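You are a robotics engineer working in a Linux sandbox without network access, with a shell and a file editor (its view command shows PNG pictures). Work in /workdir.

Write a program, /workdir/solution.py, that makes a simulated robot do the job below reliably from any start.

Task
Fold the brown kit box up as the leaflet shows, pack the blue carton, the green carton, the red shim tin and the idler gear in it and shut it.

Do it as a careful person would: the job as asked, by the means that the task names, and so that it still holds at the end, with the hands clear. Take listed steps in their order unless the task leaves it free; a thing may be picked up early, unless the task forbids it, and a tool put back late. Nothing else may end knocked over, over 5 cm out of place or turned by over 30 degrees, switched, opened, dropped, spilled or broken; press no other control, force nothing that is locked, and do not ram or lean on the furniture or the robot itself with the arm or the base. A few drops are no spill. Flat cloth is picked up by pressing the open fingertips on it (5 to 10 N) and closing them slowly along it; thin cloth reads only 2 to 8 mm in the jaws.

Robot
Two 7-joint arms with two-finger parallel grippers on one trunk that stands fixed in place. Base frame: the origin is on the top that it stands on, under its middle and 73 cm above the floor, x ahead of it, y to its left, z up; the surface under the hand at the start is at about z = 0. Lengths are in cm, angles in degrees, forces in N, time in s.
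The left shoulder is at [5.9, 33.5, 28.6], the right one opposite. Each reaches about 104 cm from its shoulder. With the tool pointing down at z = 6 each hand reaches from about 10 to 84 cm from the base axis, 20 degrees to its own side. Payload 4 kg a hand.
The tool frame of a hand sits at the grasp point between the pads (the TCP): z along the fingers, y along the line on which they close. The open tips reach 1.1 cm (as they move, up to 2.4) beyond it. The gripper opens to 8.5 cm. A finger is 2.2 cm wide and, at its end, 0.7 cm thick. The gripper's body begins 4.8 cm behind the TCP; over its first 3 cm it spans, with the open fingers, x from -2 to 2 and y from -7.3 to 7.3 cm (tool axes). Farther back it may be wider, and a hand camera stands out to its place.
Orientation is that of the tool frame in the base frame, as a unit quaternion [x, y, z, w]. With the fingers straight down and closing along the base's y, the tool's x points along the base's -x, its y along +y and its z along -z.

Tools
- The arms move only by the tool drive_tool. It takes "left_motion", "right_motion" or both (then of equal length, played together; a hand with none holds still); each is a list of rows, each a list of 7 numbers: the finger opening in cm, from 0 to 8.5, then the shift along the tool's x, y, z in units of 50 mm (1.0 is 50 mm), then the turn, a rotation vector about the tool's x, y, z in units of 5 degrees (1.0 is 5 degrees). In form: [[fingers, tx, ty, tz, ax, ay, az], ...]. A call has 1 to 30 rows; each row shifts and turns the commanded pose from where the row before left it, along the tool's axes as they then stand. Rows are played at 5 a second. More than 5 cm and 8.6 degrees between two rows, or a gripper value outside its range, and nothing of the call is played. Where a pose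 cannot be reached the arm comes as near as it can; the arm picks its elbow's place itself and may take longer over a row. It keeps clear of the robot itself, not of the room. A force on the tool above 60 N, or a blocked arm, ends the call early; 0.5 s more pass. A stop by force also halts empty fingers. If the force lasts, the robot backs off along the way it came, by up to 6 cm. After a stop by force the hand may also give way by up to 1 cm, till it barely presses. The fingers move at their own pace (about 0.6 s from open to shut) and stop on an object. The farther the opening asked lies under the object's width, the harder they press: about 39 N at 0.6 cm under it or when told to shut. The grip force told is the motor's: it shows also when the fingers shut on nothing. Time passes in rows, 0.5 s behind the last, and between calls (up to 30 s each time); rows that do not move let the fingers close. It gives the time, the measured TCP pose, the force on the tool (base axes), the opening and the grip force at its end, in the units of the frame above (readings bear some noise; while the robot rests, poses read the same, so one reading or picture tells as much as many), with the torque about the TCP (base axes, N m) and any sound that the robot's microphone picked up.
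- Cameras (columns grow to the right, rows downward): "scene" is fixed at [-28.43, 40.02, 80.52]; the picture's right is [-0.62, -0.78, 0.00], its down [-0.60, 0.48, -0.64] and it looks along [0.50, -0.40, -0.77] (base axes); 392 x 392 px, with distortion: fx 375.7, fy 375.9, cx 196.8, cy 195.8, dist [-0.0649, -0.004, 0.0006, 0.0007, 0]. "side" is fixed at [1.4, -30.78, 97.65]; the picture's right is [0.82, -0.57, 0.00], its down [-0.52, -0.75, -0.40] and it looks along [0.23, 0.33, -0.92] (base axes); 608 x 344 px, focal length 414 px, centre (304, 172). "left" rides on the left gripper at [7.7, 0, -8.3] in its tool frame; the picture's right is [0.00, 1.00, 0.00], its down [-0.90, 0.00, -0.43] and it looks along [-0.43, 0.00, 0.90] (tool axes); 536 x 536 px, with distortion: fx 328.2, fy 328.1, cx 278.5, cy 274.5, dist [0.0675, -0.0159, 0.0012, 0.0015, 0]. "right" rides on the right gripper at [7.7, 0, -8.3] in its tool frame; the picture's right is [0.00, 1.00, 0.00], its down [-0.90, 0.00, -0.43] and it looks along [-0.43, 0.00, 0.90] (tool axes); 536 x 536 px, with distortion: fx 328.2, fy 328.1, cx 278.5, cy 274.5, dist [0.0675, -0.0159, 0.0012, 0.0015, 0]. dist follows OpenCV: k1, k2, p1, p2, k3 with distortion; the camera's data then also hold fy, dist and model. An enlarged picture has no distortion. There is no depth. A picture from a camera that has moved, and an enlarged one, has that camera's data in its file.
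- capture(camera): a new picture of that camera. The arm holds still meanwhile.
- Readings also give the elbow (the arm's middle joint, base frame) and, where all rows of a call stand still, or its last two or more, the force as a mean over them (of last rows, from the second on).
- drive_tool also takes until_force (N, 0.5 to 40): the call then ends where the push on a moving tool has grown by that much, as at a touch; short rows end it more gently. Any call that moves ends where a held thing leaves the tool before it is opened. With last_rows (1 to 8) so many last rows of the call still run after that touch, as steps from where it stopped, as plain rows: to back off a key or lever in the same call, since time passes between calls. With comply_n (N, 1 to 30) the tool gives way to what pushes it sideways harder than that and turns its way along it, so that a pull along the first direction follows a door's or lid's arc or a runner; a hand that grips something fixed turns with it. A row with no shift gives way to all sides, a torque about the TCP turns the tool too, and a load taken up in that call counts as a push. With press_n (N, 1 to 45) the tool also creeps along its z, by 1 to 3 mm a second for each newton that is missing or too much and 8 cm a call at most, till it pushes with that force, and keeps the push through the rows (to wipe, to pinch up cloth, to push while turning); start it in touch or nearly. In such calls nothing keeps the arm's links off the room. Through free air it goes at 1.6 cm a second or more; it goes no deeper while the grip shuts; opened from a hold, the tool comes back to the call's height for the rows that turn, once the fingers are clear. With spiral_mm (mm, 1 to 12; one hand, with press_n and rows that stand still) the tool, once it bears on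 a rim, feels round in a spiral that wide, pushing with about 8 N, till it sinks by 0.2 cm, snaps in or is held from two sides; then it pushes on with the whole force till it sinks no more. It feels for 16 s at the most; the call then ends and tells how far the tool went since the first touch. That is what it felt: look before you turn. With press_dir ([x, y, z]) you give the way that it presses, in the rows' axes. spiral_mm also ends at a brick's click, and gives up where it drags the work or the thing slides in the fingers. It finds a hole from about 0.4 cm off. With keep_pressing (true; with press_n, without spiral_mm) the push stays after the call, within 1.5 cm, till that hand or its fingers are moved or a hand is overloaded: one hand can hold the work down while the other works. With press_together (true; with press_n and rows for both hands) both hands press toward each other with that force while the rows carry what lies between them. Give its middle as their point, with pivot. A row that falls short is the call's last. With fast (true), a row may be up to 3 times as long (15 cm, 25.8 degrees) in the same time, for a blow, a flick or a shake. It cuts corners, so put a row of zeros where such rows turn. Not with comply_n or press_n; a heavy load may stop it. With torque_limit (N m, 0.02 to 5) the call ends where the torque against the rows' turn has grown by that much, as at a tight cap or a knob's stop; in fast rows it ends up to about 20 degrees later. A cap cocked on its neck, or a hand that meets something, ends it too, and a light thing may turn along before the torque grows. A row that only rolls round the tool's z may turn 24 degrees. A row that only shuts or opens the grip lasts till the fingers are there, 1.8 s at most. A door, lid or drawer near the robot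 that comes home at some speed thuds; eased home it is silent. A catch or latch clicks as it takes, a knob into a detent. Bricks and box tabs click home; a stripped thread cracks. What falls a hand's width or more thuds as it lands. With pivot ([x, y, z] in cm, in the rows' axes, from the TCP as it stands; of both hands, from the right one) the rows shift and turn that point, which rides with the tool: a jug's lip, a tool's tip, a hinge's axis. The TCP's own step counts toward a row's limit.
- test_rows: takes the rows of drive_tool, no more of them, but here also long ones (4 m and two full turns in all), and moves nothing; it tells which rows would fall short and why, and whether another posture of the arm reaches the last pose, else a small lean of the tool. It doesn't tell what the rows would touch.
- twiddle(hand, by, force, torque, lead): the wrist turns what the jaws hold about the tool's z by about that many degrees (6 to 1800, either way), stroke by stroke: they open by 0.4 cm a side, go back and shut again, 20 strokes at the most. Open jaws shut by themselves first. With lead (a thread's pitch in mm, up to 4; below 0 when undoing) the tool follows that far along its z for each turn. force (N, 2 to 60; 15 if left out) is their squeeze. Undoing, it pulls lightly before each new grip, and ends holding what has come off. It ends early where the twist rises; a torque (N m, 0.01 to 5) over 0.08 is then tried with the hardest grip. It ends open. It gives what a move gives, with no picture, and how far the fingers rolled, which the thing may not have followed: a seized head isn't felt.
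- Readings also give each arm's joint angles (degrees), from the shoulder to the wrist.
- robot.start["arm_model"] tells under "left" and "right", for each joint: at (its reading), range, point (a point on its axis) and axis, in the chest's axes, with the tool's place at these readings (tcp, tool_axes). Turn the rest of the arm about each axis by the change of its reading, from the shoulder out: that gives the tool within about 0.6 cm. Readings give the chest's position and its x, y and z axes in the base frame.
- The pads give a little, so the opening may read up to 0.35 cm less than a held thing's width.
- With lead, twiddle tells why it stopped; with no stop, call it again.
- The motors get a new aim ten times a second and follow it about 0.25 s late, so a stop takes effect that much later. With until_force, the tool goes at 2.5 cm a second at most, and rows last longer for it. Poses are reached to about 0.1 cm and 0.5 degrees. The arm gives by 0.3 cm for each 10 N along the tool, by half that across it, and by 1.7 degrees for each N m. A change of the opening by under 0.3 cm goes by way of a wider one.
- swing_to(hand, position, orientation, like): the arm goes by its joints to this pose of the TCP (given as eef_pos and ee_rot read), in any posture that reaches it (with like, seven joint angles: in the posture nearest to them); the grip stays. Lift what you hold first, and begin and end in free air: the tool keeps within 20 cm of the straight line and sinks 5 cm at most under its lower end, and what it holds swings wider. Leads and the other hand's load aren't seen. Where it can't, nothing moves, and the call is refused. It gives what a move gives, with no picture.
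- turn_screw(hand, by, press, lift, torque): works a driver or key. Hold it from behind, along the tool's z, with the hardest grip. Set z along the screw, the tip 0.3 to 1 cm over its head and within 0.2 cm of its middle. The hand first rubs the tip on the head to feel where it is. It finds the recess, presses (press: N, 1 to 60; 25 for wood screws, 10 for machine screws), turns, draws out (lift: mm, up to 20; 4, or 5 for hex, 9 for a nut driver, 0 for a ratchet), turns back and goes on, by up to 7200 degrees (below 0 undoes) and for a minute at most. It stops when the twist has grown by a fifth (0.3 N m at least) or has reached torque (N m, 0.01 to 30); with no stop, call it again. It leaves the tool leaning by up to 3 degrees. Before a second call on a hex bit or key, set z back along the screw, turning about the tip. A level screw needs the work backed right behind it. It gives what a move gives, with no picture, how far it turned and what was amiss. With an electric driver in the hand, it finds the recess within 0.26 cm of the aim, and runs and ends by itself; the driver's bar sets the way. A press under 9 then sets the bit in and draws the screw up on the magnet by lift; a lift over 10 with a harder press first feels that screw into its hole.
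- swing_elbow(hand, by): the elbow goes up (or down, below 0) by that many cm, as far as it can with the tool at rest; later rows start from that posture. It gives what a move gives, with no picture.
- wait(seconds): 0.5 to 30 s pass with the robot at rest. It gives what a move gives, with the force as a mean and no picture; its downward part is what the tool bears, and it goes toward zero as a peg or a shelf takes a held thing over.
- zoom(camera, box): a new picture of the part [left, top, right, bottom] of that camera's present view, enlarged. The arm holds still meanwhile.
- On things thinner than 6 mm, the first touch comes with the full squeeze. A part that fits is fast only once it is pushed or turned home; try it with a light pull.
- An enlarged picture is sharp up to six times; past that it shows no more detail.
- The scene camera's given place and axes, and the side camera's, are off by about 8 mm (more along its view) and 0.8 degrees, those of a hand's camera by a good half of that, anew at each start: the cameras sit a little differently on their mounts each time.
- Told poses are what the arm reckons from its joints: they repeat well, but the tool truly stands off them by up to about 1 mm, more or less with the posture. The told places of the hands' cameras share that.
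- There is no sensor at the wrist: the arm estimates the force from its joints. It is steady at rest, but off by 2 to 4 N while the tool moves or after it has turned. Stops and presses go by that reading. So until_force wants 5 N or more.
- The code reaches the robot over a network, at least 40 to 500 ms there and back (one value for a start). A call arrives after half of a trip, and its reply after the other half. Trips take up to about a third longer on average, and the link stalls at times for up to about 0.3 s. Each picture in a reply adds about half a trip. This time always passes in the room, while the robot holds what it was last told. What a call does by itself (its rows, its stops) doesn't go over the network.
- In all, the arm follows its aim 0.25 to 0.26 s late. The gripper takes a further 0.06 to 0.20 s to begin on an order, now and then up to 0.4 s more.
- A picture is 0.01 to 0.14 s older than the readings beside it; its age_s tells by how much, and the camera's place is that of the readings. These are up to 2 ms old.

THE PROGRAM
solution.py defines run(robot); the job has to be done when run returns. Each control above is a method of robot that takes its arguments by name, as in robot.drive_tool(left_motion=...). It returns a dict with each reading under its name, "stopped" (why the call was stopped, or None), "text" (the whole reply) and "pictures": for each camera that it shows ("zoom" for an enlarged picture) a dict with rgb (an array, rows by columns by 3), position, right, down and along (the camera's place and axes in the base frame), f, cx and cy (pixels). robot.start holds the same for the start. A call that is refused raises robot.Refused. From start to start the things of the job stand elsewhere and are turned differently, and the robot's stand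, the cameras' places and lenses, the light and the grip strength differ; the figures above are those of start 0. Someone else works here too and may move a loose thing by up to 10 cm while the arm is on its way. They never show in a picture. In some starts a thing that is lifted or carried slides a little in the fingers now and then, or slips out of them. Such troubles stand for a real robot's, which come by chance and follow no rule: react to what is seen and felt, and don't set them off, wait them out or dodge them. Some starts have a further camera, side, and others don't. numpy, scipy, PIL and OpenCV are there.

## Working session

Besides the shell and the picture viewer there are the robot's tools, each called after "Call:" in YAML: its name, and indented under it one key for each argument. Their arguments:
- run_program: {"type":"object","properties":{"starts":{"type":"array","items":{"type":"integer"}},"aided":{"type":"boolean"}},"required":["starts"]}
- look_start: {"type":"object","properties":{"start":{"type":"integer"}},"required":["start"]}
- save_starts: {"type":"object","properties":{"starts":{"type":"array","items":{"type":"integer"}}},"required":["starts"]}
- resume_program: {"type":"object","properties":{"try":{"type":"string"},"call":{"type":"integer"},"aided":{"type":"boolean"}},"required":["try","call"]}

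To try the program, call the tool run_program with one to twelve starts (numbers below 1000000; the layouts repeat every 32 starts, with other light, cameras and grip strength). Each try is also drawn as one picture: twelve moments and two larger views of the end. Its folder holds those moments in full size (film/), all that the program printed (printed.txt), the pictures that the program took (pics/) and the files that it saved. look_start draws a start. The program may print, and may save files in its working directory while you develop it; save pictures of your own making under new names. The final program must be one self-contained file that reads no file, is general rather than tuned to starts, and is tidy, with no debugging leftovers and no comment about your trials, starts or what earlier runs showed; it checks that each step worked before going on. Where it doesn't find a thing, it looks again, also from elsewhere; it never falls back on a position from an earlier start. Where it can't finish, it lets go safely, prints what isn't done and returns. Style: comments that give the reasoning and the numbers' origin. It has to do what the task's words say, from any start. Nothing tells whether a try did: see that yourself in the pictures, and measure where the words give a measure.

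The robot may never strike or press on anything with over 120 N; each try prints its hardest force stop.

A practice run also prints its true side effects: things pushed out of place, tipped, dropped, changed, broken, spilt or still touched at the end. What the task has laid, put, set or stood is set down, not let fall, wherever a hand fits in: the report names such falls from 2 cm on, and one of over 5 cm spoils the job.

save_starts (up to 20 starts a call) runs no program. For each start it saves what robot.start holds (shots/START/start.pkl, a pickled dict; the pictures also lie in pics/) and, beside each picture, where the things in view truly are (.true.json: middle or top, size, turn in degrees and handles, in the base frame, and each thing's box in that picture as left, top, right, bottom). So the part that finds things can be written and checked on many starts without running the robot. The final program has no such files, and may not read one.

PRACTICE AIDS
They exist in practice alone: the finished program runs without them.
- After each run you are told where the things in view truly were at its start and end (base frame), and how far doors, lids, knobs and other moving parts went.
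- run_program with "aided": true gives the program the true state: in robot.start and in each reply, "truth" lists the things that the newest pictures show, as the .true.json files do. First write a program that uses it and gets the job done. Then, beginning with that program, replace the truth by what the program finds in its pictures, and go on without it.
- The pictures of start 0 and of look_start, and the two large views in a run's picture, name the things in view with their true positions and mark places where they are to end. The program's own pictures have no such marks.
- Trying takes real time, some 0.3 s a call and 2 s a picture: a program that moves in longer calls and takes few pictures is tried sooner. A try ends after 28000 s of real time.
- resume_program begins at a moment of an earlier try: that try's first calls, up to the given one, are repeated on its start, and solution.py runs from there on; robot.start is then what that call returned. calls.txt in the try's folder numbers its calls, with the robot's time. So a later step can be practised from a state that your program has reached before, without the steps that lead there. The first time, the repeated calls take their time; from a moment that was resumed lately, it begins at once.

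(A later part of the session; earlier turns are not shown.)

View /workdir/v/a.png

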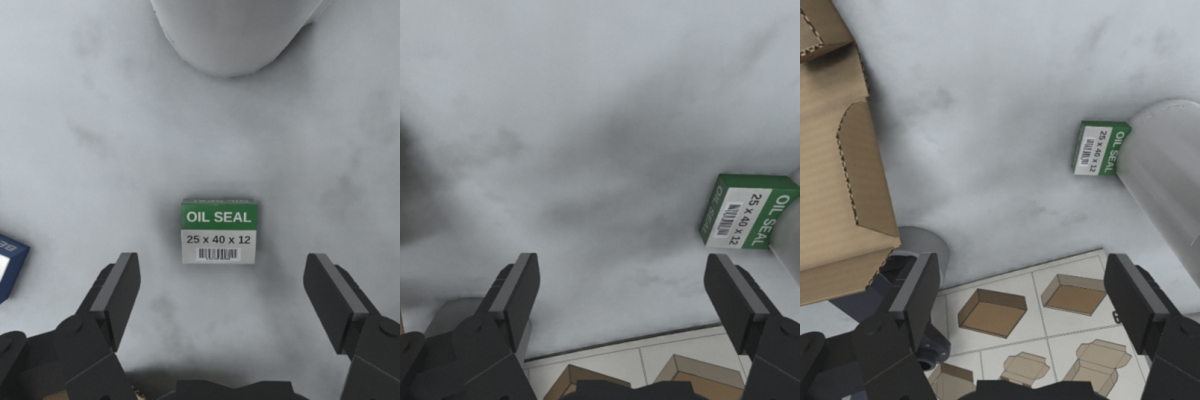

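```bash
cd /workdir && wc -l src/*.py && cat mk && cat src/5_run.py
```

```text
  291 src/1_base.py
   91 src/2_model.py
  397 src/3_eyes.py
  375 src/4_job.py
  394 src/5_run.py
 1548 total
#!/bin/bash
# mk [extra]: debug build;  mk final: the deliverable
cd /workdir
if [ "$1" = final ]; then cat src/[1-5]_*.py > solution.py; else cat src/[1-5]_*.py dev/dbg.py $1 > solution.py; fi
python3 -m py_compile solution.py; python3 -m pyflakes solution.py 2>/dev/null
# ---------------------------------------------------------------- the job

def resting(s):
    """Where a hand is out of the other one's way."""
    return TABLE.way((46, s * 42, 20), down(), OPEN)


CRUISE = 15.5   # a height for travel, above the open lid


def grasping(part, lean, height):
    """The hand round a part, with the pads' lowest corner this high once they have closed on it."""
    return part.way((0, 0, height + 0.25 + HALF_WIDTH * abs(sin(lean))), down(x=lean), 5)


def midway(part):
    """A place on the way to a part that keeps the hand well ahead of the trunk and the shoulders."""
    return Frame(32, np.clip(part.y, -18, 18), part.heading)


def strokes(box):
    """The places through which the flat blank is slid to FLAT_PLACE.

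    A blank that lies the wrong way round is turned about the middle of its length, midway
    between the trunk and the leaflet, by as much per stroke as the hands can follow.
    """
    swivel = wrap(FLAT_PLACE.heading - box.heading)
    if abs(swivel) <= 45:
        return [FLAT_PLACE]
    pivot, middle = vec(18, 0), -5.5
    headings = np.linspace(box.heading, box.heading + swivel, int(abs(swivel) // 38) + 2)
    if np.linalg.norm(box.world((middle, 0, 0))[:2] - pivot) < 2:
        headings = headings[1:]
    return [Frame(*(pivot - polar(middle, h)), h) for h in headings] + [FLAT_PLACE]


def work_area(box, flat):
    """(frame, X from, X to, half width) rectangles that the box and the fingers will sweep."""
    area = [(FLAT_PLACE, -28, 21, 13.5), (FLAT_PLACE, 0.5, 3.5, 17.2)]
    if flat:
        places = [box] + strokes(box)
        for a, b in zip(places, places[1:]):
            for share in np.linspace(0, 1, 7)[1:]:
                between = a.toward(b, share)
                area += [(between, -22.5, 12.2, 13), (between, -27.4, END_X, WALL_Y)]
    return area


def clearance(area, place):
    gaps = []
    for frame, rear, front, half in area:
        x, y, _ = frame.relative(place)
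        gaps.append(np.hypot(max(rear - x, x - front, 0), max(abs(y) - half, 0)))
    return min(gaps)


class Transfer:
    """One hand, at one lean, takes one part along a route of (place, height)."""

    def __init__(self, arms, eyes, name, s, lean):
        self.arms, self.eyes, self.name, self.s, self.lean = arms, eyes, name, s, lean

    def floor(self, place):
        return CARD * is_inside(self.eyes.box, place)

    def at(self, place, height, gap=None, step=4.5):
        gap = self.arms.aim[self.s].gap if gap is None else gap
        return grasping(place, self.lean, height + self.floor(place))._replace(gap=gap, step=step)

    def move(self, *path, **options):
        self.arms.move({self.s: list(path)}, **options)

    def height(self, place):
        return self.arms.aim[self.s].p[2] - self.at(place, 0).p[2]

    def is_holding(self):
        return self.arms.aim[self.s].gap == 0 and self.arms.gap(self.s) > 1.5

    def feel_down(self, place):
        """Sink straight to the ground, or until something is met; gives the height that is left."""
        self.move(self.arms.above(self.s, -self.height(place))._replace(step=0.45), until_force=9)
        return self.height(place)

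    def release(self):
        """Open only a little, as there is no more room in the box."""
        self.arms.grip(self.s, min(self.arms.gap(self.s) + 1.1, OPEN))

    def look_at(self, place):
        """Measure the part from right above."""
        if self.floor(place):
            self.move(self.at(place, 8))
            self.eyes.look_inside(self.s, {self.name: place})
        else:
            self.move(self.at(place, 5))
            self.eyes.pinpoint(self.s, {self.name: place}, [self.at(place, height, OPEN) for height in (5, CRUISE)])
        if self.name not in self.eyes.parts:
            raise Trouble(f"the {self.name} is not where it should be")
        return self.eyes.parts[self.name]

    def pick_up(self, source, square):
        length, width, _ = PARTS[self.name][0]
        # A last look from right above: the part may have been moved meanwhile.
        known = self.eyes.parts[self.name]
        seen = self.look_at(source)
        swivel = 0 if self.floor(source) else (seen.heading - known.heading + 45) % 90 - 45
        if seen.distance(known) > 1.3 or abs(swivel) > 15:
            raise Trouble(f"the {self.name} has moved")
        grasp = seen._replace(heading=source.heading + swivel)
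        self.move(self.at(grasp, 5.5, length + 1.3) if self.floor(source) else self.at(grasp, 3))
        if self.feel_down(grasp) > 0.6:
            raise Trouble(f"the fingers do not get round the {self.name}")
        if not width - 0.7 < self.arms.grip(self.s) < (length if square else np.hypot(length, width)) + 0.5:
            raise Trouble(f"the {self.name} is not squarely in the fingers")

    def take_along(self, route):
        """Carry the part and lower it; gives the height at which it met something."""
        self.move(self.at(*route[0], step=2), *(self.at(*point) for point in route[1:]))
        height = self.feel_down(route[-1][0]) if self.is_holding() else None
        if not self.is_holding():
            del self.eyes.parts[self.name]
            raise Trouble(f"the {self.name} slipped out")
        return height

    def run(self, route):
        source, target = route[0][0], route[-1][0]
        self.move(self.at(midway(source), CRUISE), self.at(source, CRUISE))
        here = source
        try:
            self.pick_up(source, square=self.floor(target) > 0)
            if self.take_along(route) > 0.8 and self.floor(target):
                self.take_along(route[::-1])  # it sits so far off in the fingers that it meets a wall or a neighbour
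            else:
                here = target
            self.release()
            self.look_at(here)
        finally:
            if self.is_holding():
                self.feel_down(here)
                self.release()
            self.move(self.arms.above(self.s, CRUISE - self.height(here)), self.at(midway(here), CRUISE))


class Job:
    # Two rows of two, with room for the fingers between the parts and beside the walls.
    SPOTS = [(x, y) for x in (-3.2, 2.5) for y in (-3.7, 3.7)]

    def __init__(self, robot):
        self.arms = Arms(robot)
        self.eyes = Eyes(self.arms)
        self.creased = set()

    @property
    def box(self):
        return self.eyes.box

    @property
    def angles(self):
        return self.eyes.angles

    def let_go(self):
        """Open what holds anything and lift both hands clear of the box."""
        arms = self.arms
        for s in SIDES:
            try:
                if arms.gap(s) > CARD / 2:
                    arms.grip(s, min(arms.gap(s) + 2, OPEN))
                arms.move({s: [arms.above(s, np.clip(25 - arms.aim[s].p[2], 0, 12))]})
            except Trouble as trouble:
                print(f"The {HAND[s]} hand could not rise: {trouble}")

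    def achieve(self, what, act, done, creases=(), tries=4):
        """Do a step and look, until it is seen to be done.  A step that moves the box gives its new place."""
        for _ in range(tries):
            if done():
                return
            near = None
            try:
                near = act()
            except Trouble as trouble:
                print(f"Trouble while trying to {what}: {trouble}")
                self.let_go()
            self.eyes.measure(creases, near)
        if not done():
            raise GiveUp(f"could not {what}")

    def is_at(self, place, distance=0.8, angle=3):
        return self.box.distance(place) < distance and abs(wrap(self.box.heading - place.heading)) < angle

    # ---- parts

    def others(self, name):
        return [part for other, part in self.eyes.parts.items() if other != name]

    def obstacles(self, name):
        """Points along the raised panels' edges and round the other parts."""
        points = [np.linspace(face, np.roll(face, 1, 0), 8).reshape(-1, 3)
                  for _, face in slabs(self.box, self.angles).values()]
        points += [part.world([(*polar(2.6, a), 1.8) for a in range(0, 360, 30)]) for part in self.others(name)]
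        points = np.concatenate(points)
        return points[points[:, 2] > 1]

    def grasps(self, name, targets):
        """Ways to take a part to one of `targets` without brushing anything, the most upright first.

        Near an arm's base only a leaning hand, or the other arm, can reach.  The hand leans
        about its closing line only, so that both pads stay level on the low part.  A carton
        that is only set aside may at need be taken by its corners.
        """
        part, obstacles, is_round = self.eyes.parts[name], self.obstacles(name), PARTS[name][1]
        yaws = [] if is_round else [(wrap(part.heading + a), 0) for a in range(0, 360, 90)]
        if is_round or not any(is_inside(self.box, t) for t in targets):
            yaws += [(yaw, 0 if is_round else 100) for yaw in range(-150, 151, 10)]
        if is_inside(self.box, part):
            yaws = [(self.box.heading, 0)]
        options = []
        for s, (yaw, cost), lean in itertools.product(SIDES, yaws, (0, -12, 12, -24, 24, 32)):
            chain, other = self.arms.chain[s], self.arms.chain[-s]
            source = part._replace(heading=yaw)

            def has_room(place):
                # In the box the hand may lean far only away from the nearer wall.
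                toward_wall = lean * np.sign(self.box.relative(place).x)
                if is_inside(self.box, place) and not -24 <= toward_wall <= 12:
                    return False
                wrist = chain.wrist(grasping(place, lean, 0))
                return (25.5 < np.linalg.norm(wrist - chain.shoulder) < 69 and wrist[0] > -12
                        and np.linalg.norm((wrist - other.shoulder)[:2]) > 17 and np.linalg.norm(wrist[:2]) > 11)

            target = has_room(source) and next(filter(has_room, targets), None)
            if target and (is_inside(self.box, part)
                           or min(hand_room(grasping(source, lean, z), obstacles) for z in (0, 4, 8, 12)) > 0.3):
                wrist = chain.wrist(grasping(source, lean, 0))
                cost += abs(lean) + 0.1 * abs(yaw - bearing(wrist - chain.shoulder) / 2)
                if s * part.y < 0:
                    cost += 20 + 2 * max(0, 14 - wrist[0])
                options.append((cost, s, source, lean, target))
        return [option[1:] for option in sorted(options)]

    def route(self, name, source, lean, target):
        """(place, height) for carrying a part, no higher than need be in case it should slip."""
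        obstacles, route = self.obstacles(name), []
        places = [source, target] if is_inside(self.box, source) else [source, midway(source), target]
        for start, end in zip(places, places[1:]):
            def is_clear(height):
                high = obstacles[obstacles[:, 2] > height - 1.4]
                return not len(high) or all(hand_room(grasping(start.toward(end, share), lean, height), high) > 3
                                            for share in np.linspace(0, 1, 12))

            height = next(filter(is_clear, np.arange(3.5, CRUISE, 1.5)), CRUISE)
            route += [(start, height), (end, height)]
        return route

    def transfer(self, name, targets):
        """Pick a part up and set it down at the first of the places that suits."""
        self.arms.park({s: resting(s) for s in SIDES})
        for s, source, lean, target in self.grasps(name, targets)[:30]:
            route = self.route(name, source, lean, target)
            path = [(midway(source), CRUISE), (source, CRUISE), (source, 0), *route, (target, 0), (target, CRUISE)]
            if self.arms.can_reach(s, [grasping(place, lean, height) for place, height in path]):
                return Transfer(self.arms, self.eyes, name, s, lean).run(route)
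        raise OutOfReach(f"the {name} is out of reach")

    def set_aside(self, name, area):
        part = self.eyes.parts[name]
        free = [Frame(x, s * y, 0) for x in (22, 26, 30) for y in range(22, 40, 3) for s in SIDES]
        free = [f for f in free if clearance(area, f) > 4.5 and all(f.distance(p) > 9.5 for p in self.others(name))]
        self.transfer(name, sorted(free, key=Frame(30, part.y, 0).distance))

    def clear_table(self, flat=False):
        """Set aside the parts that lie where the blank or the folding fingers will pass."""
        area = work_area(self.box, flat)
        for name, (size, is_round) in PARTS.items():
            radius = size[0] / 2 if is_round else np.hypot(*size[:2]) / 2
            self.achieve(f"set the {name} aside", lambda: self.set_aside(name, area),
                         lambda: clearance(area, self.eyes.parts[name]) > radius)

    def free_spots(self, parts):
        """The spots, in the box's frame, on which none of these parts lies."""
        return [spot for spot in self.SPOTS if all(self.box.place(*spot).distance(part) > 2.5 for part in parts)]

    def is_packed(self, name):
        """Whether a part lies in the box, clear of the flap, of the wings and of the spots still to be filled."""
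        part = self.eyes.parts[name]
        corners = part_body(name, self.box.relative(part))
        rim = along_edges(corners[corners[:, 2] > 0], 4)[:, :2]
        needed = (2.6, 3.4)  # half of the largest part, and of it with the fingers
        return (is_inside(self.box, part) and rim[:, 0].max() < TUCK_X and abs(rim[:, 1]).max() < TUCK_Y
                and not any((abs(rim - spot) < needed).all(1).any() for spot in self.free_spots(self.eyes.parts.values())))

    def put_parts_in(self):
        def put_in(name):
            with suppress(OutOfReach):
                return self.transfer(name, [self.box.place(*spot) for spot in self.free_spots(self.others(name))])
            with suppress(OutOfReach):
                return self.set_aside(name, work_area(self.box, flat=False))
            # Then the open lid hangs over it, so turn that to the other side.
            return carry(self.arms, self.box, PACK_PLACE.place(0, 0, 35 * np.sign(self.eyes.parts[name].y)))

        def turn_of(name):
            """First what lies askew in the box, then what is near an arm's base and so allows few grasps."""
            part = self.eyes.parts[name]
            return (not is_inside(self.box, part),
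                    min(np.hypot(*(self.arms.chain[s].shoulder[:2] - part[:2])) for s in SIDES))

        for name in sorted(PARTS, key=turn_of):
            self.achieve(f"pack the {name}", lambda: put_in(name), lambda: self.is_packed(name), tries=6)

    def pack(self):
        self.move_box(PACK_PLACE)
        self.put_parts_in()
        self.move_box(SHUT_PLACE)
        # A last look at all four before the lid hides them: they may have slid.
        self.arms.park({LEFT: self.box.way((0, 0, CRUISE), down(), OPEN), RIGHT: resting(RIGHT)})
        self.eyes.look_inside(LEFT, dict(self.eyes.parts))
        self.eyes.measure()
        self.put_parts_in()

    # ---- box

    def place_blank(self):
        self.clear_table(flat=True)
        self.achieve("slide the blank into place", lambda: drag(self.arms, self.box, strokes(self.box)[0]),
                     lambda: self.is_at(FLAT_PLACE), tries=16)

    def fold_front(self):
        def act():
            wall = self.angles["front"]
            step = roll_front if wall < 25 else catch_front if wall < 75 else lock_front
            step(self.arms, self.box)

        self.arms.clicks = 0
        self.achieve("fold and lock the front wall", act,
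                     lambda: self.arms.clicks >= 2 and self.angles["front"] > 75, FRONT, tries=5)

    def move_box(self, goal):
        self.achieve("move the box", lambda: carry(self.arms, self.box, goal), lambda: self.is_at(goal, 1.2, 5))

    def fold_lid(self):
        arms = self.arms

        def act():
            raise_lid(arms, self.box, self.angles)
            box = self.eyes.box = LID_PLACE
            for s in SIDES:
                if ("wing", s) not in self.creased:
                    fold_wing(arms, box, s)
                    self.creased.add(("wing", s))
                if s == LEFT:
                    hand_over(arms, box)
            fold_flap(arms, box)
            self.creased.add("flap")
            return SHUT_PLACE

        # Wings and flap hardly show in the outline; the finger gaps have told that they were bent.
        self.achieve("fold the lid's wings and flap", act, lambda: len(self.creased) == 3, LID_PARTS)

    def fold(self):
        arms = self.arms
        self.eyes.survey()
        self.place_blank()
        for s in SIDES:
            self.clear_table()
            self.achieve("raise a side", lambda: raise_side(arms, self.box, s),
                         lambda: self.angles["side", s] > 65, [("side", s)])
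        for s in SIDES:
            self.achieve("fold a front ear", lambda: fold_ear(arms, self.box, s, 1),
                         lambda: self.angles["front ear", s] > 60, [("front ear", s), ("side", s)])
        self.fold_front()
        self.move_box(LID_PLACE)
        for s in SIDES:
            self.achieve("fold a back ear", lambda: fold_ear(arms, self.box, s, -1),
                         lambda: self.angles["back ear", s] > 70, [("back ear", s)])
        self.fold_lid()

    def shut(self):
        def act():
            if lid_slope(self.angles) > 70:  # else the lid is in the way of the carrying hand
                self.move_box(SHUT_PLACE)
            shut_lid(self.arms, self.box, self.angles)

        self.achieve("shut the lid", act, lambda: lid_slope(self.angles) < 5, ["lid", "back"], tries=5)


def run(robot):
    job = Job(robot)
    to_do = [("folding the box", job.fold), ("packing the parts", job.pack), ("shutting the lid", job.shut)]
    try:
        while to_do:
            to_do[0][1]()
            to_do.pop(0)
        print("The box is folded, packed and shut.")
    except (GiveUp, Trouble) as reason:
        job.let_go()
        print(f"Stopped: {reason}. Not done: {', '.join(what for what, _ in to_do)}.")
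```

```bash
cd /workdir && cat src/1_base.py && cat dev/x.py
```

```text
"""Fold the brown kit box from its flat blank, pack four parts in it and shut it.

The leaflet's order is kept: sides up, front ears in, front wall up and its inner wall
rolled into the slots, back ears in, back wall and lid up, wings and flap in; then the parts
go in and the lid is tucked shut.  Mostly one hand holds the box while the other folds.

Creased card springs back to a little over half of the angle it was bent to, so each panel
that has to stand by itself is bent far past a right angle.  Only the lid's flap is left
springy: its push against the front wall is what keeps the lid shut.

Between steps both hand cameras look at the box, and a hinged model of it is fitted to its
outline.  That gives the place for the next step and shows whether the last one worked.

Units are cm, degrees, N and s.  The box frame has its origin under the middle of the
bottom, X toward the front wall, Y to the left.  A side s is +1 (left) or -1 (right).
"""
import itertools
import re
from collections import namedtuple
from contextlib import suppress

import cv2
import numpy as np
from scipy import ndimage
from scipy.optimize import least_squares
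from scipy.spatial.transform import Rotation

LEFT, RIGHT = 1, -1
SIDES = (LEFT, RIGHT)
HAND = {LEFT: "left", RIGHT: "right"}


class Trouble(Exception):
    """A step did not go as planned; it may be tried again."""


class OutOfReach(Trouble):
    """No hand can take a part the way that was asked."""


class GiveUp(Exception):
    """The job cannot be finished."""


# ---------------------------------------------------------------- geometry

def vec(*values):
    return np.array(values, float)


def sin(degrees):
    return np.sin(np.radians(degrees))


def cos(degrees):
    return np.cos(np.radians(degrees))


def polar(radius, degrees):
    return radius * vec(cos(degrees), sin(degrees))


def bearing(v):
    return np.degrees(np.arctan2(v[1], v[0]))


def wrap(degrees):
    return (degrees + 180) % 360 - 180


def turn(axis, degrees):
    """Rotation matrix about the axis 'x', 'y' or 'z'."""
    i, j = {"x": (1, 2), "y": (2, 0), "z": (0, 1)}[axis]
    R = np.eye(3)
    R[i, i] = R[j, j] = cos(degrees)
    R[i, j], R[j, i] = -sin(degrees), sin(degrees)
    return R


def down(yaw=0, x=0, y=0):
    """Fingers down, the camera toward `yaw`, the wrist leaning toward +X and +Y by x and y."""
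    return turn("x", -y) @ turn("y", x) @ turn("z", yaw) @ np.diag([1.0, -1.0, -1.0])


# The fingertips, from the gripper's data and from touching the table with them.
OPEN = 8.5
PAD = 0.65          # a pad's thickness, so half that of the shut fingers
HALF_WIDTH = 1.1    # half a finger's width


def tip_reach(gap):
    """How far the tips stand beyond the TCP: they swing forward as they close."""
    return np.interp(gap, [1, 3, 4, 5, 6, 7, 8, 8.5], [2.39, 2.33, 2.22, 2.07, 1.87, 1.61, 1.29, 1.1])


def hand_room(way, points):
    """The least distance of the points from the open fingers, their links, and the body with its camera."""
    low = np.array([(-1.1, -5.3, -1.5), (-2, -7.3, -8), (-5.4, -4, -30)])
    high = np.array([(1.1, 5.3, 2.1), (2, 7.3, -1.5), (10, 4, -6.3)])
    local = ((points - way.p) @ way.R)[:, None]
    return np.linalg.norm(local - np.clip(local, low, high), axis=2).min()


# A waypoint: TCP, tool axes, finger opening, and the longest row on the way there.
Way = namedtuple("Way", "p R gap step", defaults=(4.5,))


class Frame(namedtuple("Frame", "x y heading")):
    """A place and a heading on the table."""

    def world(self, points):
        return np.asarray(points, float) @ turn("z", self.heading).T + (self.x, self.y, 0)

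    def place(self, x, y, heading=0):
        """The frame that lies at this place and heading in this one."""
        return Frame(*self.world((x, y, 0))[:2], self.heading + heading)

    def relative(self, other):
        """Another frame as seen from this one."""
        x, y, _ = vec(other.x - self.x, other.y - self.y, 0) @ turn("z", self.heading)
        return Frame(x, y, wrap(other.heading - self.heading))

    def distance(self, other):
        return np.hypot(other.x - self.x, other.y - self.y)

    def toward(self, other, share):
        """The frame that lies this share of the way to another."""
        return Frame(*(self + share * vec(other.x - self.x, other.y - self.y, wrap(other.heading - self.heading))))

    def way(self, point, R, gap=0.0, step=4.5, at=(0, 0)):
        """The waypoint that brings the fingertips' spot `at` (tool x, y) to `point`."""
        R = turn("z", self.heading) @ R
        return Way(self.world(point) - R @ vec(*at, tip_reach(gap)), R, gap, step)


TABLE = Frame(0, 0, 0)


# ---------------------------------------------------------------- arms

class Chain:
    """One arm's kinematics, from the model that the robot gives of itself."""

    def __init__(self, start, hand):
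        model, chest = start["arm_model"][hand], vec(*start["chest position"])
        self.at = vec(*model["at"])
        self.points = np.array(model["point"]) + chest
        self.axes = np.array(model["axis"], float)
        self.axes /= np.linalg.norm(self.axes, axis=1, keepdims=True)
        self.tcp, self.tool = vec(*model["tcp"]) + chest, np.array(model["tool_axes"]).T
        self.shoulder = self.points[1]
        self.hand_length = np.linalg.norm(self.points[5] - self.tcp)

    def wrist(self, way):
        return way.p - self.hand_length * way.R[:, 2]

    def span(self, way):
        """From shoulder to wrist; the elbow's range keeps it between 24.5 and 71."""
        return np.linalg.norm(self.wrist(way) - self.shoulder)

    def forward(self, joints):
        """TCP, tool axes, and each joint's point and axis at these joint angles."""
        R, shift, points, axes = np.eye(3), np.zeros(3), [], []
        turns = Rotation.from_rotvec(self.axes * np.radians(joints - self.at)[:, None]).as_matrix()
        for point, axis, Q in zip(self.points, self.axes, turns):
            points.append(R @ point + shift)
            axes.append(R @ axis)
            shift, R = R @ (point - Q @ point) + shift, R @ Q
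        return R @ self.tcp + shift, R @ self.tool, np.array(points), np.array(axes)

    def posture(self, way):
        """Joint angles for a waypoint with the elbow straight up (third joint at zero)."""
        joints = vec(-bearing(self.wrist(way) - self.shoulder), 25, 0, 100, 0, 55, 0)
        for _ in range(60):
            p, R, points, axes = self.forward(joints)
            error = np.r_[(way.p - p) / self.hand_length,
                          Rotation.from_matrix(way.R @ R.T).as_rotvec(), -np.radians(joints[2])]
            J = np.r_[np.cross(axes, p - points).T / self.hand_length, axes.T, np.eye(7)[2:3]]
            change = np.linalg.solve(J.T @ J + 1e-4 * np.eye(7), J.T @ error)
            largest = np.abs(change).max()
            if largest < 1e-3:
                break
            joints += np.degrees(change) * min(1, 0.4 / largest)
        return wrap(joints)


class Arms:
    """Drives the hands through absolute waypoints, keeping track of their commanded poses."""

    def __init__(self, robot):
        self.robot, self.reading, self.clicks = robot, robot.start, 0
        self.chain = {s: Chain(robot.start, HAND[s]) for s in SIDES}
        self.aim = {s: Way(*self.pose(s), min(self.gap(s), OPEN)) for s in SIDES}

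    def pose(self, s):
        return (vec(*self.reading[HAND[s] + "_eef_pos"]),
                Rotation.from_quat(self.reading[HAND[s] + "_ee_rot"]).as_matrix())

    def gap(self, s):
        return self.reading[HAND[s] + "_finger_gap"]

    def sync(self):
        """Take the measured poses for the commanded ones: true in free air and after a stop."""
        self.aim = {s: Way(*self.pose(s), self.aim[s].gap) for s in SIDES}

    def call(self, control, **arguments):
        try:
            reply = getattr(self.robot, control)(**arguments)
        except self.robot.Refused as refusal:
            raise Trouble(f"{control} was refused: {refusal}") from None
        if "left_eef_pos" in reply:
            self.reading = reply
        self.clicks += str(reply.get("heard", "")).count("click")
        return reply

    @staticmethod
    def rows(start, end, count):
        """`count` equal rows for a straight move between two waypoints."""
        twist = Rotation.from_matrix(start.R.T @ end.R).as_rotvec() / count
        rows = []
        for i in range(count):
            R = start.R @ Rotation.from_rotvec(twist * i).as_matrix()
            gap = np.clip(start.gap + (end.gap - start.gap) * (i + 1) / count, 0, OPEN)
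            rows.append(np.r_[gap, R.T @ (end.p - start.p) / count / 5, np.degrees(twist) / 5].tolist())
        return rows

    @staticmethod
    def row_count(start, end):
        angle = np.degrees(Rotation.from_matrix(start.R.T @ end.R).magnitude())
        return int(np.ceil(max(np.linalg.norm(end.p - start.p) / end.step, angle / 8.4, 1) - 1e-6))

    def move(self, paths, wait=0.0, **options):
        """Play {side: waypoints}, the hands reaching their n-th together; gives False if a touch ended it."""
        rows, stage, aim = {s: [] for s in paths}, [], dict(self.aim)
        for i in range(max(map(len, paths.values())) + round(wait * 5)):
            goal = {s: path[min(i, len(path) - 1)] for s, path in paths.items()}
            count = max(self.row_count(aim[s], goal[s]) for s in paths)
            for s in paths:
                rows[s] += self.rows(aim[s], goal[s], count)
            stage += [i] * count
            aim.update(goal)
        for first in range(0, len(stage), 30):
            motions = {HAND[s] + "_motion": rows[s][first:first + 30] for s in paths}
            reply = self.call("drive_tool", **motions, **options)
            why = reply["stopped"] or ("out of reach" in reply["text"] and "a pose is out of reach")
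            if not why:
                continue
            told = re.search(r"row (\d+)", reply["stopped"] or reply["text"])
            row = min(first + (int(told[1]) if told else 30), len(stage)) - 1
            for s in paths:
                self.aim[s] = self.aim[s]._replace(gap=rows[s][row][0])
            self.sync()
            if "left the tool" in why:
                # Card that yields between the fingers also ends a call this way, so go on:
                # the finger gap tells the caller whether something is really lost.
                rest = {s: path[min(stage[row], len(path) - 1):] for s, path in paths.items()}
                return self.move(rest, wait, **options)
            if "as was asked" in why:
                return False
            raise Trouble(why)
        self.aim = aim
        return True

    def grip(self, s, gap=0.0):
        """Open or shut one hand where it stands; gives the opening that it reaches."""
        self.move({s: [self.aim[s]._replace(gap=gap)]}, wait=0.2)
        return self.gap(s)

    def above(self, s, height):
        """The waypoint straight above a hand's commanded pose."""
        return self.aim[s]._replace(p=self.aim[s].p + (0, 0, height), step=4.5)

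    def can_reach(self, s, path):
        rows = [self.rows(a, b, 1)[0] for a, b in zip([self.aim[s]] + path, path)]
        return "fall short" not in self.call("test_rows", **{HAND[s] + "_motion": rows})["text"]

    def swing(self, s, way):
        self.call("swing_to", hand=HAND[s], position=way.p.tolist(),
                  orientation=Rotation.from_matrix(way.R).as_quat().tolist(),
                  like=self.chain[s].posture(way).tolist())
        self.sync()

    def park(self, ways):
        """Move to rest in free air.  Elbows wander during rows, so set them upright again."""
        self.move({s: [way] for s, way in ways.items()}, wait=0.2)
        for s, way in ways.items():
            drift = self.chain[s].posture(way) - self.reading[HAND[s] + "_joint angles"]
            if np.abs(drift).max() > 20:
                self.swing(s, way)


def experiment(robot):
    j,a,b=begin(robot); e=j.eyes
    e.angles['back']=40
    for s,m in MOUNT.items(): e.cameras[s].mount[:]=m
    e.measure()
    carry(a,e.box,PACK_PLACE.place(0,0,-35)); e.measure((),PACK_PLACE.place(0,0,-35))
    j.transfer('green carton',[Frame(16,-11,0),Frame(16,-12,0),Frame(16,-11,-40)]); e.measure()
    j.move_box(PACK_PLACE)
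    j.transfer('blue carton',[e.box.place(3.4,-2.4)]); e.measure()
    j.transfer('red shim tin',[e.box.place(-.5,4.5)]); e.measure()
    del e.parts['green carton'],e.parts['red shim tin']; e.measure(); print(e.parts)
    j.pack(); j.shut()
MOUNT = {1: [-0.049561321652095904, 0.3686833048331129, 0.43537970656893477, 0.09858253082948126, 0.08568423221269168, -0.5337394278339631], -1: [-0.00297524978047676, -0.21102783105879674, -0.8004770750583031, -0.3184096316199144, -0.16484086697614234, -0.247934621903012]}
```

```bash
cd /workdir && cat src/3_eyes.py
```

```text
# ---------------------------------------------------------------- seeing

def morph(mask, operation, size):
    kernel = cv2.getStructuringElement(cv2.MORPH_ELLIPSE, (int(size) | 1,) * 2)
    return cv2.morphologyEx(mask.astype(np.uint8), operation, kernel) > 0


def signed_distance(mask):
    """Each pixel's distance from the mask's edge, negative inside."""
    inside, outside = (cv2.distanceTransform(m.astype(np.uint8), cv2.DIST_L2, 5) for m in (mask, ~mask))
    return np.where(mask, 0.5 - inside, outside - 0.5).clip(-99, 99)


def sample(image, pixels):
    return ndimage.map_coordinates(image, pixels[:, ::-1].T, order=1, mode="nearest")


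def along_edges(corners, count):
    """Points along the sides of a polygon, or of several stacked ones."""
    return np.linspace(corners, np.roll(corners, 1, -2), count, endpoint=False).reshape(-1, 3)


def climb(score, start, steps, levels):
    """Pattern search: take any of the steps that raises the score; when none does, halve them."""
    best, value, steps = vec(*start), score(start), np.array(steps, float)
    for _ in range(levels):
        before = None
        while value != before:
            before = value
            for step in np.r_[steps, -steps]:
                if (trial := score(best + step)) > value:
                    best, value = best + step, trial
        steps /= 2
    return value, best


class Camera:
    """What is learnt about a hand camera: its shift and turn from the told place, and its colour cast."""

    def __init__(self):
        self.mount, self.cast = np.zeros(6), None


class View:
    """One picture of a hand camera, freed of its distortion and its colour cast."""

    # What the open fingers cover, with a margin: the right half, in focal lengths from the centre.
    FINGERS = [(0, 0.62), (0.42, 0.62), (0.28, 0.38), (0.28, 0.09), (0.56, 0.09), (1, 0.5), (1, 1), (0, 1)]
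    TRUNK = [[(*polar(6.3, a), z) for a in range(0, 360, 20) for z in (0, 4.5)],
             list(itertools.product((-7, 7.5), (-4.5, 4.5), (4, 12)))]

    def __init__(self, picture, camera):
        self.mount, self.position = camera.mount, vec(*picture["position"])
        self.axes = np.array([picture[axis] for axis in ("right", "down", "along")])
        self.f, self.centre = picture["f"], vec(picture["cx"], picture["cy"])
        given, ideal = (np.array([[self.f, 0, self.centre[0]], [0, fy, self.centre[1]], [0, 0, 1]])
                        for fy in (picture.get("fy", self.f), self.f))
        dist = vec(*picture.get("dist", [0] * 5))
        rgb = cv2.undistort(picture["rgb"], given, dist, None, ideal)
        self.shape = rgb.shape[:2]

        frame = cv2.undistort(np.ones(self.shape, np.uint8), given, dist, None, ideal)
        hidden = 1 - cv2.erode(frame, np.ones((11, 11)), borderValue=0)
        cv2.fillPoly(hidden, [np.int32(self.centre + self.f * np.array(self.FINGERS) * (s, 1)) for s in SIDES], 1)
        self.hidden = (hidden | self.draw(self.TRUNK)) > 0

        # In logarithms shade only adds to `light`, and a colour cast only shifts the two tints.
        # The cast is that of the commonest tint near neutral: the grey table's.
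        r, g, b = np.log(cv2.GaussianBlur(np.float32(rgb), (0, 0), 0.8) + 4).transpose(2, 0, 1)
        channels = light, warm, green = (r + g + b) / 3, r - b, g - (r + b) / 2
        if camera.cast is None:
            grey = ~self.hidden & (abs(warm) < 0.35) & (abs(green) < 0.18)
            grey &= abs(warm - np.percentile(warm[grey], 25)) < 0.12
            grey &= light >= np.median(light[grey])
            camera.cast = [np.median(channel[grey]) for channel in channels]
        self.light, self.warm, self.green = (channel - cast for channel, cast in zip(channels, camera.cast))

        # Card is 0.37 warmer than the table, and up to 0.55 in the shade.
        card = (self.warm > 0.18) & (self.warm < 0.75) & (abs(self.green - 0.1 * self.warm) < 0.13)
        self.card = morph(morph(card, cv2.MORPH_CLOSE, 5), cv2.MORPH_OPEN, 3)
        self.card_edge = signed_distance(self.card)
        self.card_votes = self.votes(self.card)[::2, ::2].copy()
        self.contrast = np.hypot(*np.gradient(self.light))

    def pose(self):
        """The camera's corrected place and axes."""
        return (self.position + self.mount[:3] @ self.axes,
                cv2.Rodrigues(np.radians(self.mount[3:]))[0].T @ self.axes)

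    def project(self, points):
        """The points' pixels, and how many pixels a centimetre covers at each."""
        position, axes = self.pose()
        local = (np.asarray(points, float).reshape(-1, 3) - position) @ axes.T
        scale = self.f / np.maximum(local[:, 2], 1)
        return self.centre + local[:, :2] * scale[:, None], scale

    def on_level(self, pixel, z):
        """Where a pixel's ray comes down to the height z."""
        position, axes = self.pose()
        ray = vec(*(pixel - self.centre) / self.f, 1) @ axes
        return position + ray * (z - position[2]) / min(ray[2], -0.01)

    def draw(self, bodies, shrink=1):
        """The mask of convex bodies, each given by its corners."""
        mask = np.zeros([-(-n // shrink) for n in self.shape], np.uint8)
        for corners in bodies:
            cv2.fillConvexPoly(mask, cv2.convexHull(np.int32(self.project(corners)[0] * 8 / shrink)), 1, shift=3)
        return mask

    def votes(self, mask):
        """+1 where a pixel speaks for a body, -1 where against it, 0 where it cannot tell."""
        return np.float32(np.where(mask, 1, -1) * ~self.hidden)

    def tally(self, votes, bodies):
        """The sum of the votes that the bodies cover."""
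        mask = self.draw(bodies, round(self.shape[0] / len(votes)))
        return cv2.mean(votes, mask)[0] * cv2.countNonZero(mask)


def box_state(values, angles, creases):
    """Place and angles for a list of x, y, heading and the angles of these creases."""
    stops = {"front": 91, "back": 87, "lid": 97}  # on the ears, and on the flap's end
    changed = {crease: np.clip(value, -60, stops.get(crease, 120)) for crease, value in zip(creases, values[3:])}
    return Frame(*values[:3]), {**angles, **changed}


def settle_box(views, guesses, creases):
    """Roughly: the two (place, angles), each near one of the guesses, in which the box covers the card best."""
    def search(box, angles, free, levels):
        def score(values):
            bodies = slabs(*box_state(values, angles, free)).values()
            return sum(view.tally(view.card_votes, bodies) for view in views)

        # Besides single steps: a turn about the lid, and bend passed on from one crease to the next.
        single = np.diag([2, 2, 8] + [16] * len(free))
        swivel = np.r_[polar(1.5, box.heading + 90), 6, np.zeros(len(free))]
        value, best = climb(score, [*box, *(angles[c] for c in free)],
                            [*single, swivel, *(single[3:-1] - single[4:])], levels)
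        return value, box_state(best, angles, free)

    placed = sorted((search(*guess, [], 2) for guess in guesses), key=lambda result: -result[0])
    return [search(*guess, creases, 4)[1] for _, guess in placed[:2]]


def fit_box(views, box, angles, creases, mounts=()):
    """Finely: lay the model's outline on the card's edge, and correct the cameras' `mounts` too.

    Gives the place, the angles, and the share of the outline that lies within 0.3 cm of the edge.
    """
    def state(values):
        for mount, correction in zip(mounts, values[3 + len(creases):].reshape(-1, 6)):
            mount[:] = correction
        return box_state(values, angles, creases)

    def edge_points(values):
        return np.concatenate([along_edges(slab, 10) for slab in slabs(*state(values)).values()])

    def outlines(values):
        points, bodies = edge_points(values), slabs(*state(values)).values()
        for view in views:
            pixels = view.project(points)[0]
            depth = -sample(signed_distance(morph(view.draw(bodies), cv2.MORPH_CLOSE, 9)), pixels)
            yield view, (depth < 1.2) & (sample(np.float32(view.hidden), pixels) == 0)

    def misses(values, chosen):
        points = edge_points(values)
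        projected = [(view, *view.project(points[on])) for view, on in chosen]
        return np.concatenate([sample(view.card_edge, pixels) / scale for view, pixels, scale in projected])

    start = values = np.concatenate([box, [angles[c] for c in creases], *mounts])
    # Weak springs to the first guess hold what the pictures leave open.
    springs = np.r_[[0.01] * 3, [0.01] * len(creases), [0.15] * 6 * len(mounts)]
    for tolerance in (0.4, 0.15, 0.1):
        chosen = list(outlines(values))
        values = least_squares(lambda v: np.r_[tolerance * np.arctan(misses(v, chosen) / tolerance), springs * (v - start)],
                               values, x_scale="jac", ftol=1e-4, max_nfev=15).x
    found = abs(misses(values, outlines(values))) < 0.3
    return *state(values), found.sum() / max(len(found), 100)


def find_box(views, guesses, creases):
    return max((fit_box(views, *rough, creases) for rough in settle_box(views, guesses, creases)), key=lambda fit: fit[2])


def ear_angle(views, box, angles, ear):
    """A folded ear stands against card, so it is placed by the contrast along its cut edges."""
    def support(angle):
        points = along_edges(slabs(box, {**angles, ear: angle})[ear].mean(0), 12)
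        return sum(sample(edges, view.project(points)[0]).mean() for view, edges in images)

    images = [(view, cv2.GaussianBlur(np.minimum(view.contrast, 0.06), (0, 0), 1.5)) for view in views]
    return max(range(-60, 122, 2), key=support)


def part_body(name, place):
    """A part's corners.  The gear cannot be told from its shadow, which widens its foot by a fifth."""
    (length, width, height), is_round = PARTS[name]
    outline = np.array([polar(length / 2, a) for a in range(0, 360, 24)] if is_round
                       else list(itertools.product((-length / 2, length / 2), (-width / 2, width / 2))))
    foot = outline * (1.2 if name == GEAR else 1)
    return place.world([(*point, 0) for point in foot] + [(*point, height) for point in outline])


def label_body(name, place):
    """A carton's white label: its top, but for a band of 42 per cent along one long side."""
    (length, width, height), _ = PARTS[name]
    return place.world([(x, y, height) for x in (-length / 2, length / 2) for y in (-width / 2, 0.08 * width)])


def spot_parts(view, expected):
    """{name: (certainty, place)} for the parts that lie in full view, some of which are `expected` at a place.

    Cartons and tin are known by their paint.  The gear is as grey as the table and now
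    darker, now brighter, so it is known as a finely patterned disc with no paint next to it.
    """
    tint = np.hypot(view.warm, 1.5 * view.green)
    pattern = morph(view.contrast > 0.035, cv2.MORPH_CLOSE, 9)
    ground = view.card | ((tint < 0.15) & (view.light > -0.5))
    colours = {"blue carton": view.warm < -0.25,
               "green carton": (view.green > 0.1) & (view.green > view.warm),
               "red shim tin": (view.green < -0.15) & (view.warm > 0.35)}
    paint = np.any(list(colours.values()), axis=0)
    grey = morph(tint < 0.22, cv2.MORPH_OPEN, 5)
    white = morph(grey & (view.light > -0.7), cv2.MORPH_CLOSE, 5)
    # Contrast spreads some two pixels beyond an edge, and in the box the gear's flank mirrors the card.
    colours[GEAR] = morph(pattern, cv2.MORPH_ERODE, 5) & morph(grey, cv2.MORPH_DILATE, 21) & ~paint
    lettering = 0.8 * view.f / view.position[2]  # pixels: white print up to 0.8 cm wide breaks a carton's paint
    taken, found = view.hidden.copy(), {}

    def is_plausible(name, place):
        body = view.draw([part_body(name, place)]) > 0
        close, around = (morph(body, cv2.MORPH_DILATE, share * body.sum() ** 0.5) for share in (0.3, 0.8))
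        if view.hidden[body].mean() > 0.1 or ground[around & ~body].mean() < 0.3:
            return False
        if name == GEAR:
            return (paint & ~taken)[close].mean() < 0.03 and grey[body].mean() > 0.4 + 0.35 * grey[around & ~close].mean()
        return PARTS[name][1] or grey[view.draw([label_body(name, place)]) > 0].mean() > 0.4

    for name, (_, is_round) in PARTS.items():
        mask = morph(colours[name] & ~taken, cv2.MORPH_CLOSE, 7 if is_round else lettering)
        mask = morph(ndimage.binary_fill_holes(mask), cv2.MORPH_OPEN, 13) if is_round else morph(mask, cv2.MORPH_OPEN, 3)
        solid = mask | (pattern & ~paint & ~taken)
        count, _, stats, middles = cv2.connectedComponentsWithStats(np.uint8(mask))
        for i in range(1, count):
            middle = view.on_level(middles[i], 1)
            area = view.draw([part_body(name, Frame(*middle[:2], 0))]).sum()
            on_table = -9 < middle[0] < 52 and abs(middle[1]) < 56
            if on_table and area > 500 and (0.5 if is_round else 0.15) < stats[i, cv2.CC_STAT_AREA] / area < 1.8:
                certainty, place = fit_part(view, name, middle, mask, solid, white, expected.get(name))
                if certainty > found.get(name, (0.72 if is_round else 0.45,))[0] and is_plausible(name, place):
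                    found[name] = certainty, place
        if name in found:
            taken |= morph(view.draw([part_body(name, found[name][1])]), cv2.MORPH_DILATE, 7)
    return found


def fit_part(view, name, near, colour, solid, white, expected):
    """Lay a part's model on the masks of its colour, of anything solid and of anything white: (overlap, place)."""
    is_round = PARTS[name][1]
    (column, row), reach = np.int32(view.project(near)[0][0]), int(7 * view.project(near)[1][0])
    window = np.s_[max(row - reach, 0):row + reach, max(column - reach, 0):column + reach]
    colour_votes, solid_votes, white_votes = (view.votes(mask)[window] for mask in (colour, solid, white))

    def masks(values):
        body = view.draw([part_body(name, Frame(*values))])[window]
        return body, body if is_round else body & ~view.draw([label_body(name, Frame(*values))])[window]

    def score(values):
        body, painted = masks(values)
        rest = 0 if is_round else 0.5 * (body * solid_votes + (body - painted) * white_votes).sum()
        return (painted * colour_votes).sum() + rest

    def likelihood(result):
        """With a neighbour beside a carton's band, its label might lie on either side: 3 cm apart."""
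        return result[0] * (1 - 0.12 * min(expected.distance(Frame(*result[1])), 3) if expected else 1)

    steps = np.diag([0.8, 0.8, 16])[:2 if is_round else 3]
    rough = [climb(score, (*near[:2], heading), steps, 2) for heading in range(0, 360, 360 if is_round else 60)]
    _, best = climb(score, max(rough, key=likelihood)[1], steps / 4, 3)
    body, painted = (mask > 0 for mask in masks(best))
    seen = colour[window] & morph(body, cv2.MORPH_DILATE, reach / 3)
    return (seen & painted).sum() / max((seen | painted).sum(), 1), Frame(*best)


class Eyes:
    """What is known of the box and the parts, kept up to date with the hands' cameras."""

    # (x, y, yaw) from which the left hand searches its half of the table; mirrored for the right.
    LOOKOUTS = [(28, 20, -25), (20, 19, 5), (36, 13, 0), (38, 32, 0), (24, 46, 0), (24, 26, 60)]
    # A right fit has over 0.8 of its outline on the card's edge, a wrong one under 0.5.
    GOOD_FIT = 0.62

    def __init__(self, arms):
        self.arms, self.box, self.parts = arms, None, {}
        self.angles = dict.fromkeys(PANELS, 0)
        self.cameras = {s: Camera() for s in SIDES}

    def view(self, s):
        return View(self.arms.call("capture", camera=HAND[s])["pictures"][HAND[s]], self.cameras[s])

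    def views_from(self, ways):
        self.arms.park(ways)
        return [self.view(s) for s in ways]

    @staticmethod
    def lookout(x, y, yaw):
        return {s: TABLE.way((x, s * y, 24), down(s * yaw), OPEN) for s in SIDES}

    @staticmethod
    def stations(near):
        """Where the hands wait and look: off the box's front corners, tipped to see past the fingers."""
        stand = Frame(np.clip(near.x, 21, 35), np.clip(near.y, -5, 5), 0)
        return {s: stand.way((7, s * 13, 20), turn("z", s * 50) @ down(x=20), OPEN) for s in SIDES}

    def survey(self):
        """Find the flat blank and the parts.  Seen from two places, the blank also calibrates each camera."""
        ways = self.lookout(*self.LOOKOUTS[0])
        for s in SIDES:
            self.arms.swing(s, ways[s])
        views = self.views_from(ways) + self.views_from(self.stations(FLAT_PLACE))
        mounts = [camera.mount for camera in self.cameras.values()]
        for lookout in self.LOOKOUTS[1:]:
            card = np.array([view.on_level(8 * pixel[::-1], 0)[:2] for view in views
                             for pixel in np.argwhere((view.card & ~view.hidden)[::8, ::8])]).reshape(-1, 2)
            card = card[(abs(card - FLAT_PLACE[:2]) < 25).all(1)]
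            if len(card):
                # The blank's middle lies 4 cm behind that of the bottom.
                guesses = [(Frame(*(np.median(card, 0) + polar(4, h)), h), self.angles) for h in range(0, 360, 30)]
                self.box, _, quality = fit_box(views, *find_box(views, guesses, [])[:2], [], mounts)
                if quality > self.GOOD_FIT:
                    return self.find_parts(views)
            for mount in mounts:
                mount[:] = 0
            views += self.views_from(self.lookout(*lookout))
        raise GiveUp("the flat box was not found")

    def measure(self, creases=(), near=None):
        """Measure the box anew.  It may have been taken `near` another place, and these creases bent."""
        places = {self.box, near or self.box}
        shapes = [{}] + (SHAPES[creases[0]] if creases else [])
        views = self.views_from(self.stations(near or self.box))
        for lookout in self.LOOKOUTS[:3]:
            guesses = [(place, {**self.angles, **shape}) for place in places for shape in shapes]
            box, angles, quality = find_box(views, guesses, creases)
            if quality > self.GOOD_FIT:
                for ear in set(creases) & EARS:
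                    angles[ear] = ear_angle(views, box, angles, ear)
                for name, part in self.parts.items():
                    if is_inside(self.box, part):
                        self.parts[name] = box.place(*self.box.relative(part))
                self.box, self.angles = box, angles
                return self.find_parts(views)
            # Then it has been pushed about, or some other panel has moved too.
            places = {Frame(*(box[:2] + polar(6, a)), box.heading + h) for a in (0, 120, 240) for h in (-30, 30)} | {box}
            creases = list(dict.fromkeys([*creases, "front", ("side", LEFT), ("side", RIGHT), "back", "lid"]))
            views += self.views_from(self.lookout(*lookout))
        raise GiveUp("the box can no longer be made out")

    def find_parts(self, views):
        """Note the parts that these views show in new places, search for missing ones, and end at the stations."""
        for lookout in self.LOOKOUTS + [None]:
            sightings = [(certainty * view.project((*place[:2], 0))[1][0], certainty, name, place)
                         for view in views for name, (certainty, place) in spot_parts(view, self.parts).items()]
            best = {name: (certainty, place) for _, certainty, name, place in sorted(sightings)}
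            for name, (certainty, place) in best.items():
                # From afar a part seems up to 1.2 cm off, and more where the box's walls hide some of it.
                known = self.parts.get(name)
                if not known or (certainty > 0.8 and place.distance(known) > 2 and not is_inside(self.box, known)):
                    self.parts[name] = place
            missing = [name for name in PARTS if name not in self.parts]
            if not missing:
                return self.arms.park(self.stations(self.box))
            if lookout:
                views = self.views_from(self.lookout(*lookout))
        raise GiveUp(f"the {missing[0]} was not found")

    def pinpoint(self, s, expected, ways, floor=0.0):
        """Measure parts near their `expected` places from a hand's waypoints, and forget those not seen.

        A second waypoint is used only if need be: where glare has washed out a part's paint.
        """
        self.parts = {name: place for name, place in self.parts.items() if name not in expected}
        for way in ways:
            if expected.keys() <= self.parts.keys():
                break
            self.arms.move({s: [way]}, wait=0.4)
            view = self.view(s)
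            view.position[2] -= floor
            for name, (_, place) in spot_parts(view, expected).items():
                if name in expected:
                    self.parts.setdefault(name, place)

    def look_inside(self, s, expected):
        """Measure parts in the box, from where no wall hides any of its bottom."""
        self.pinpoint(s, expected, [self.box.way((-2.5, 0, z), down(), OPEN) for z in (9, 15)], CARD)
```

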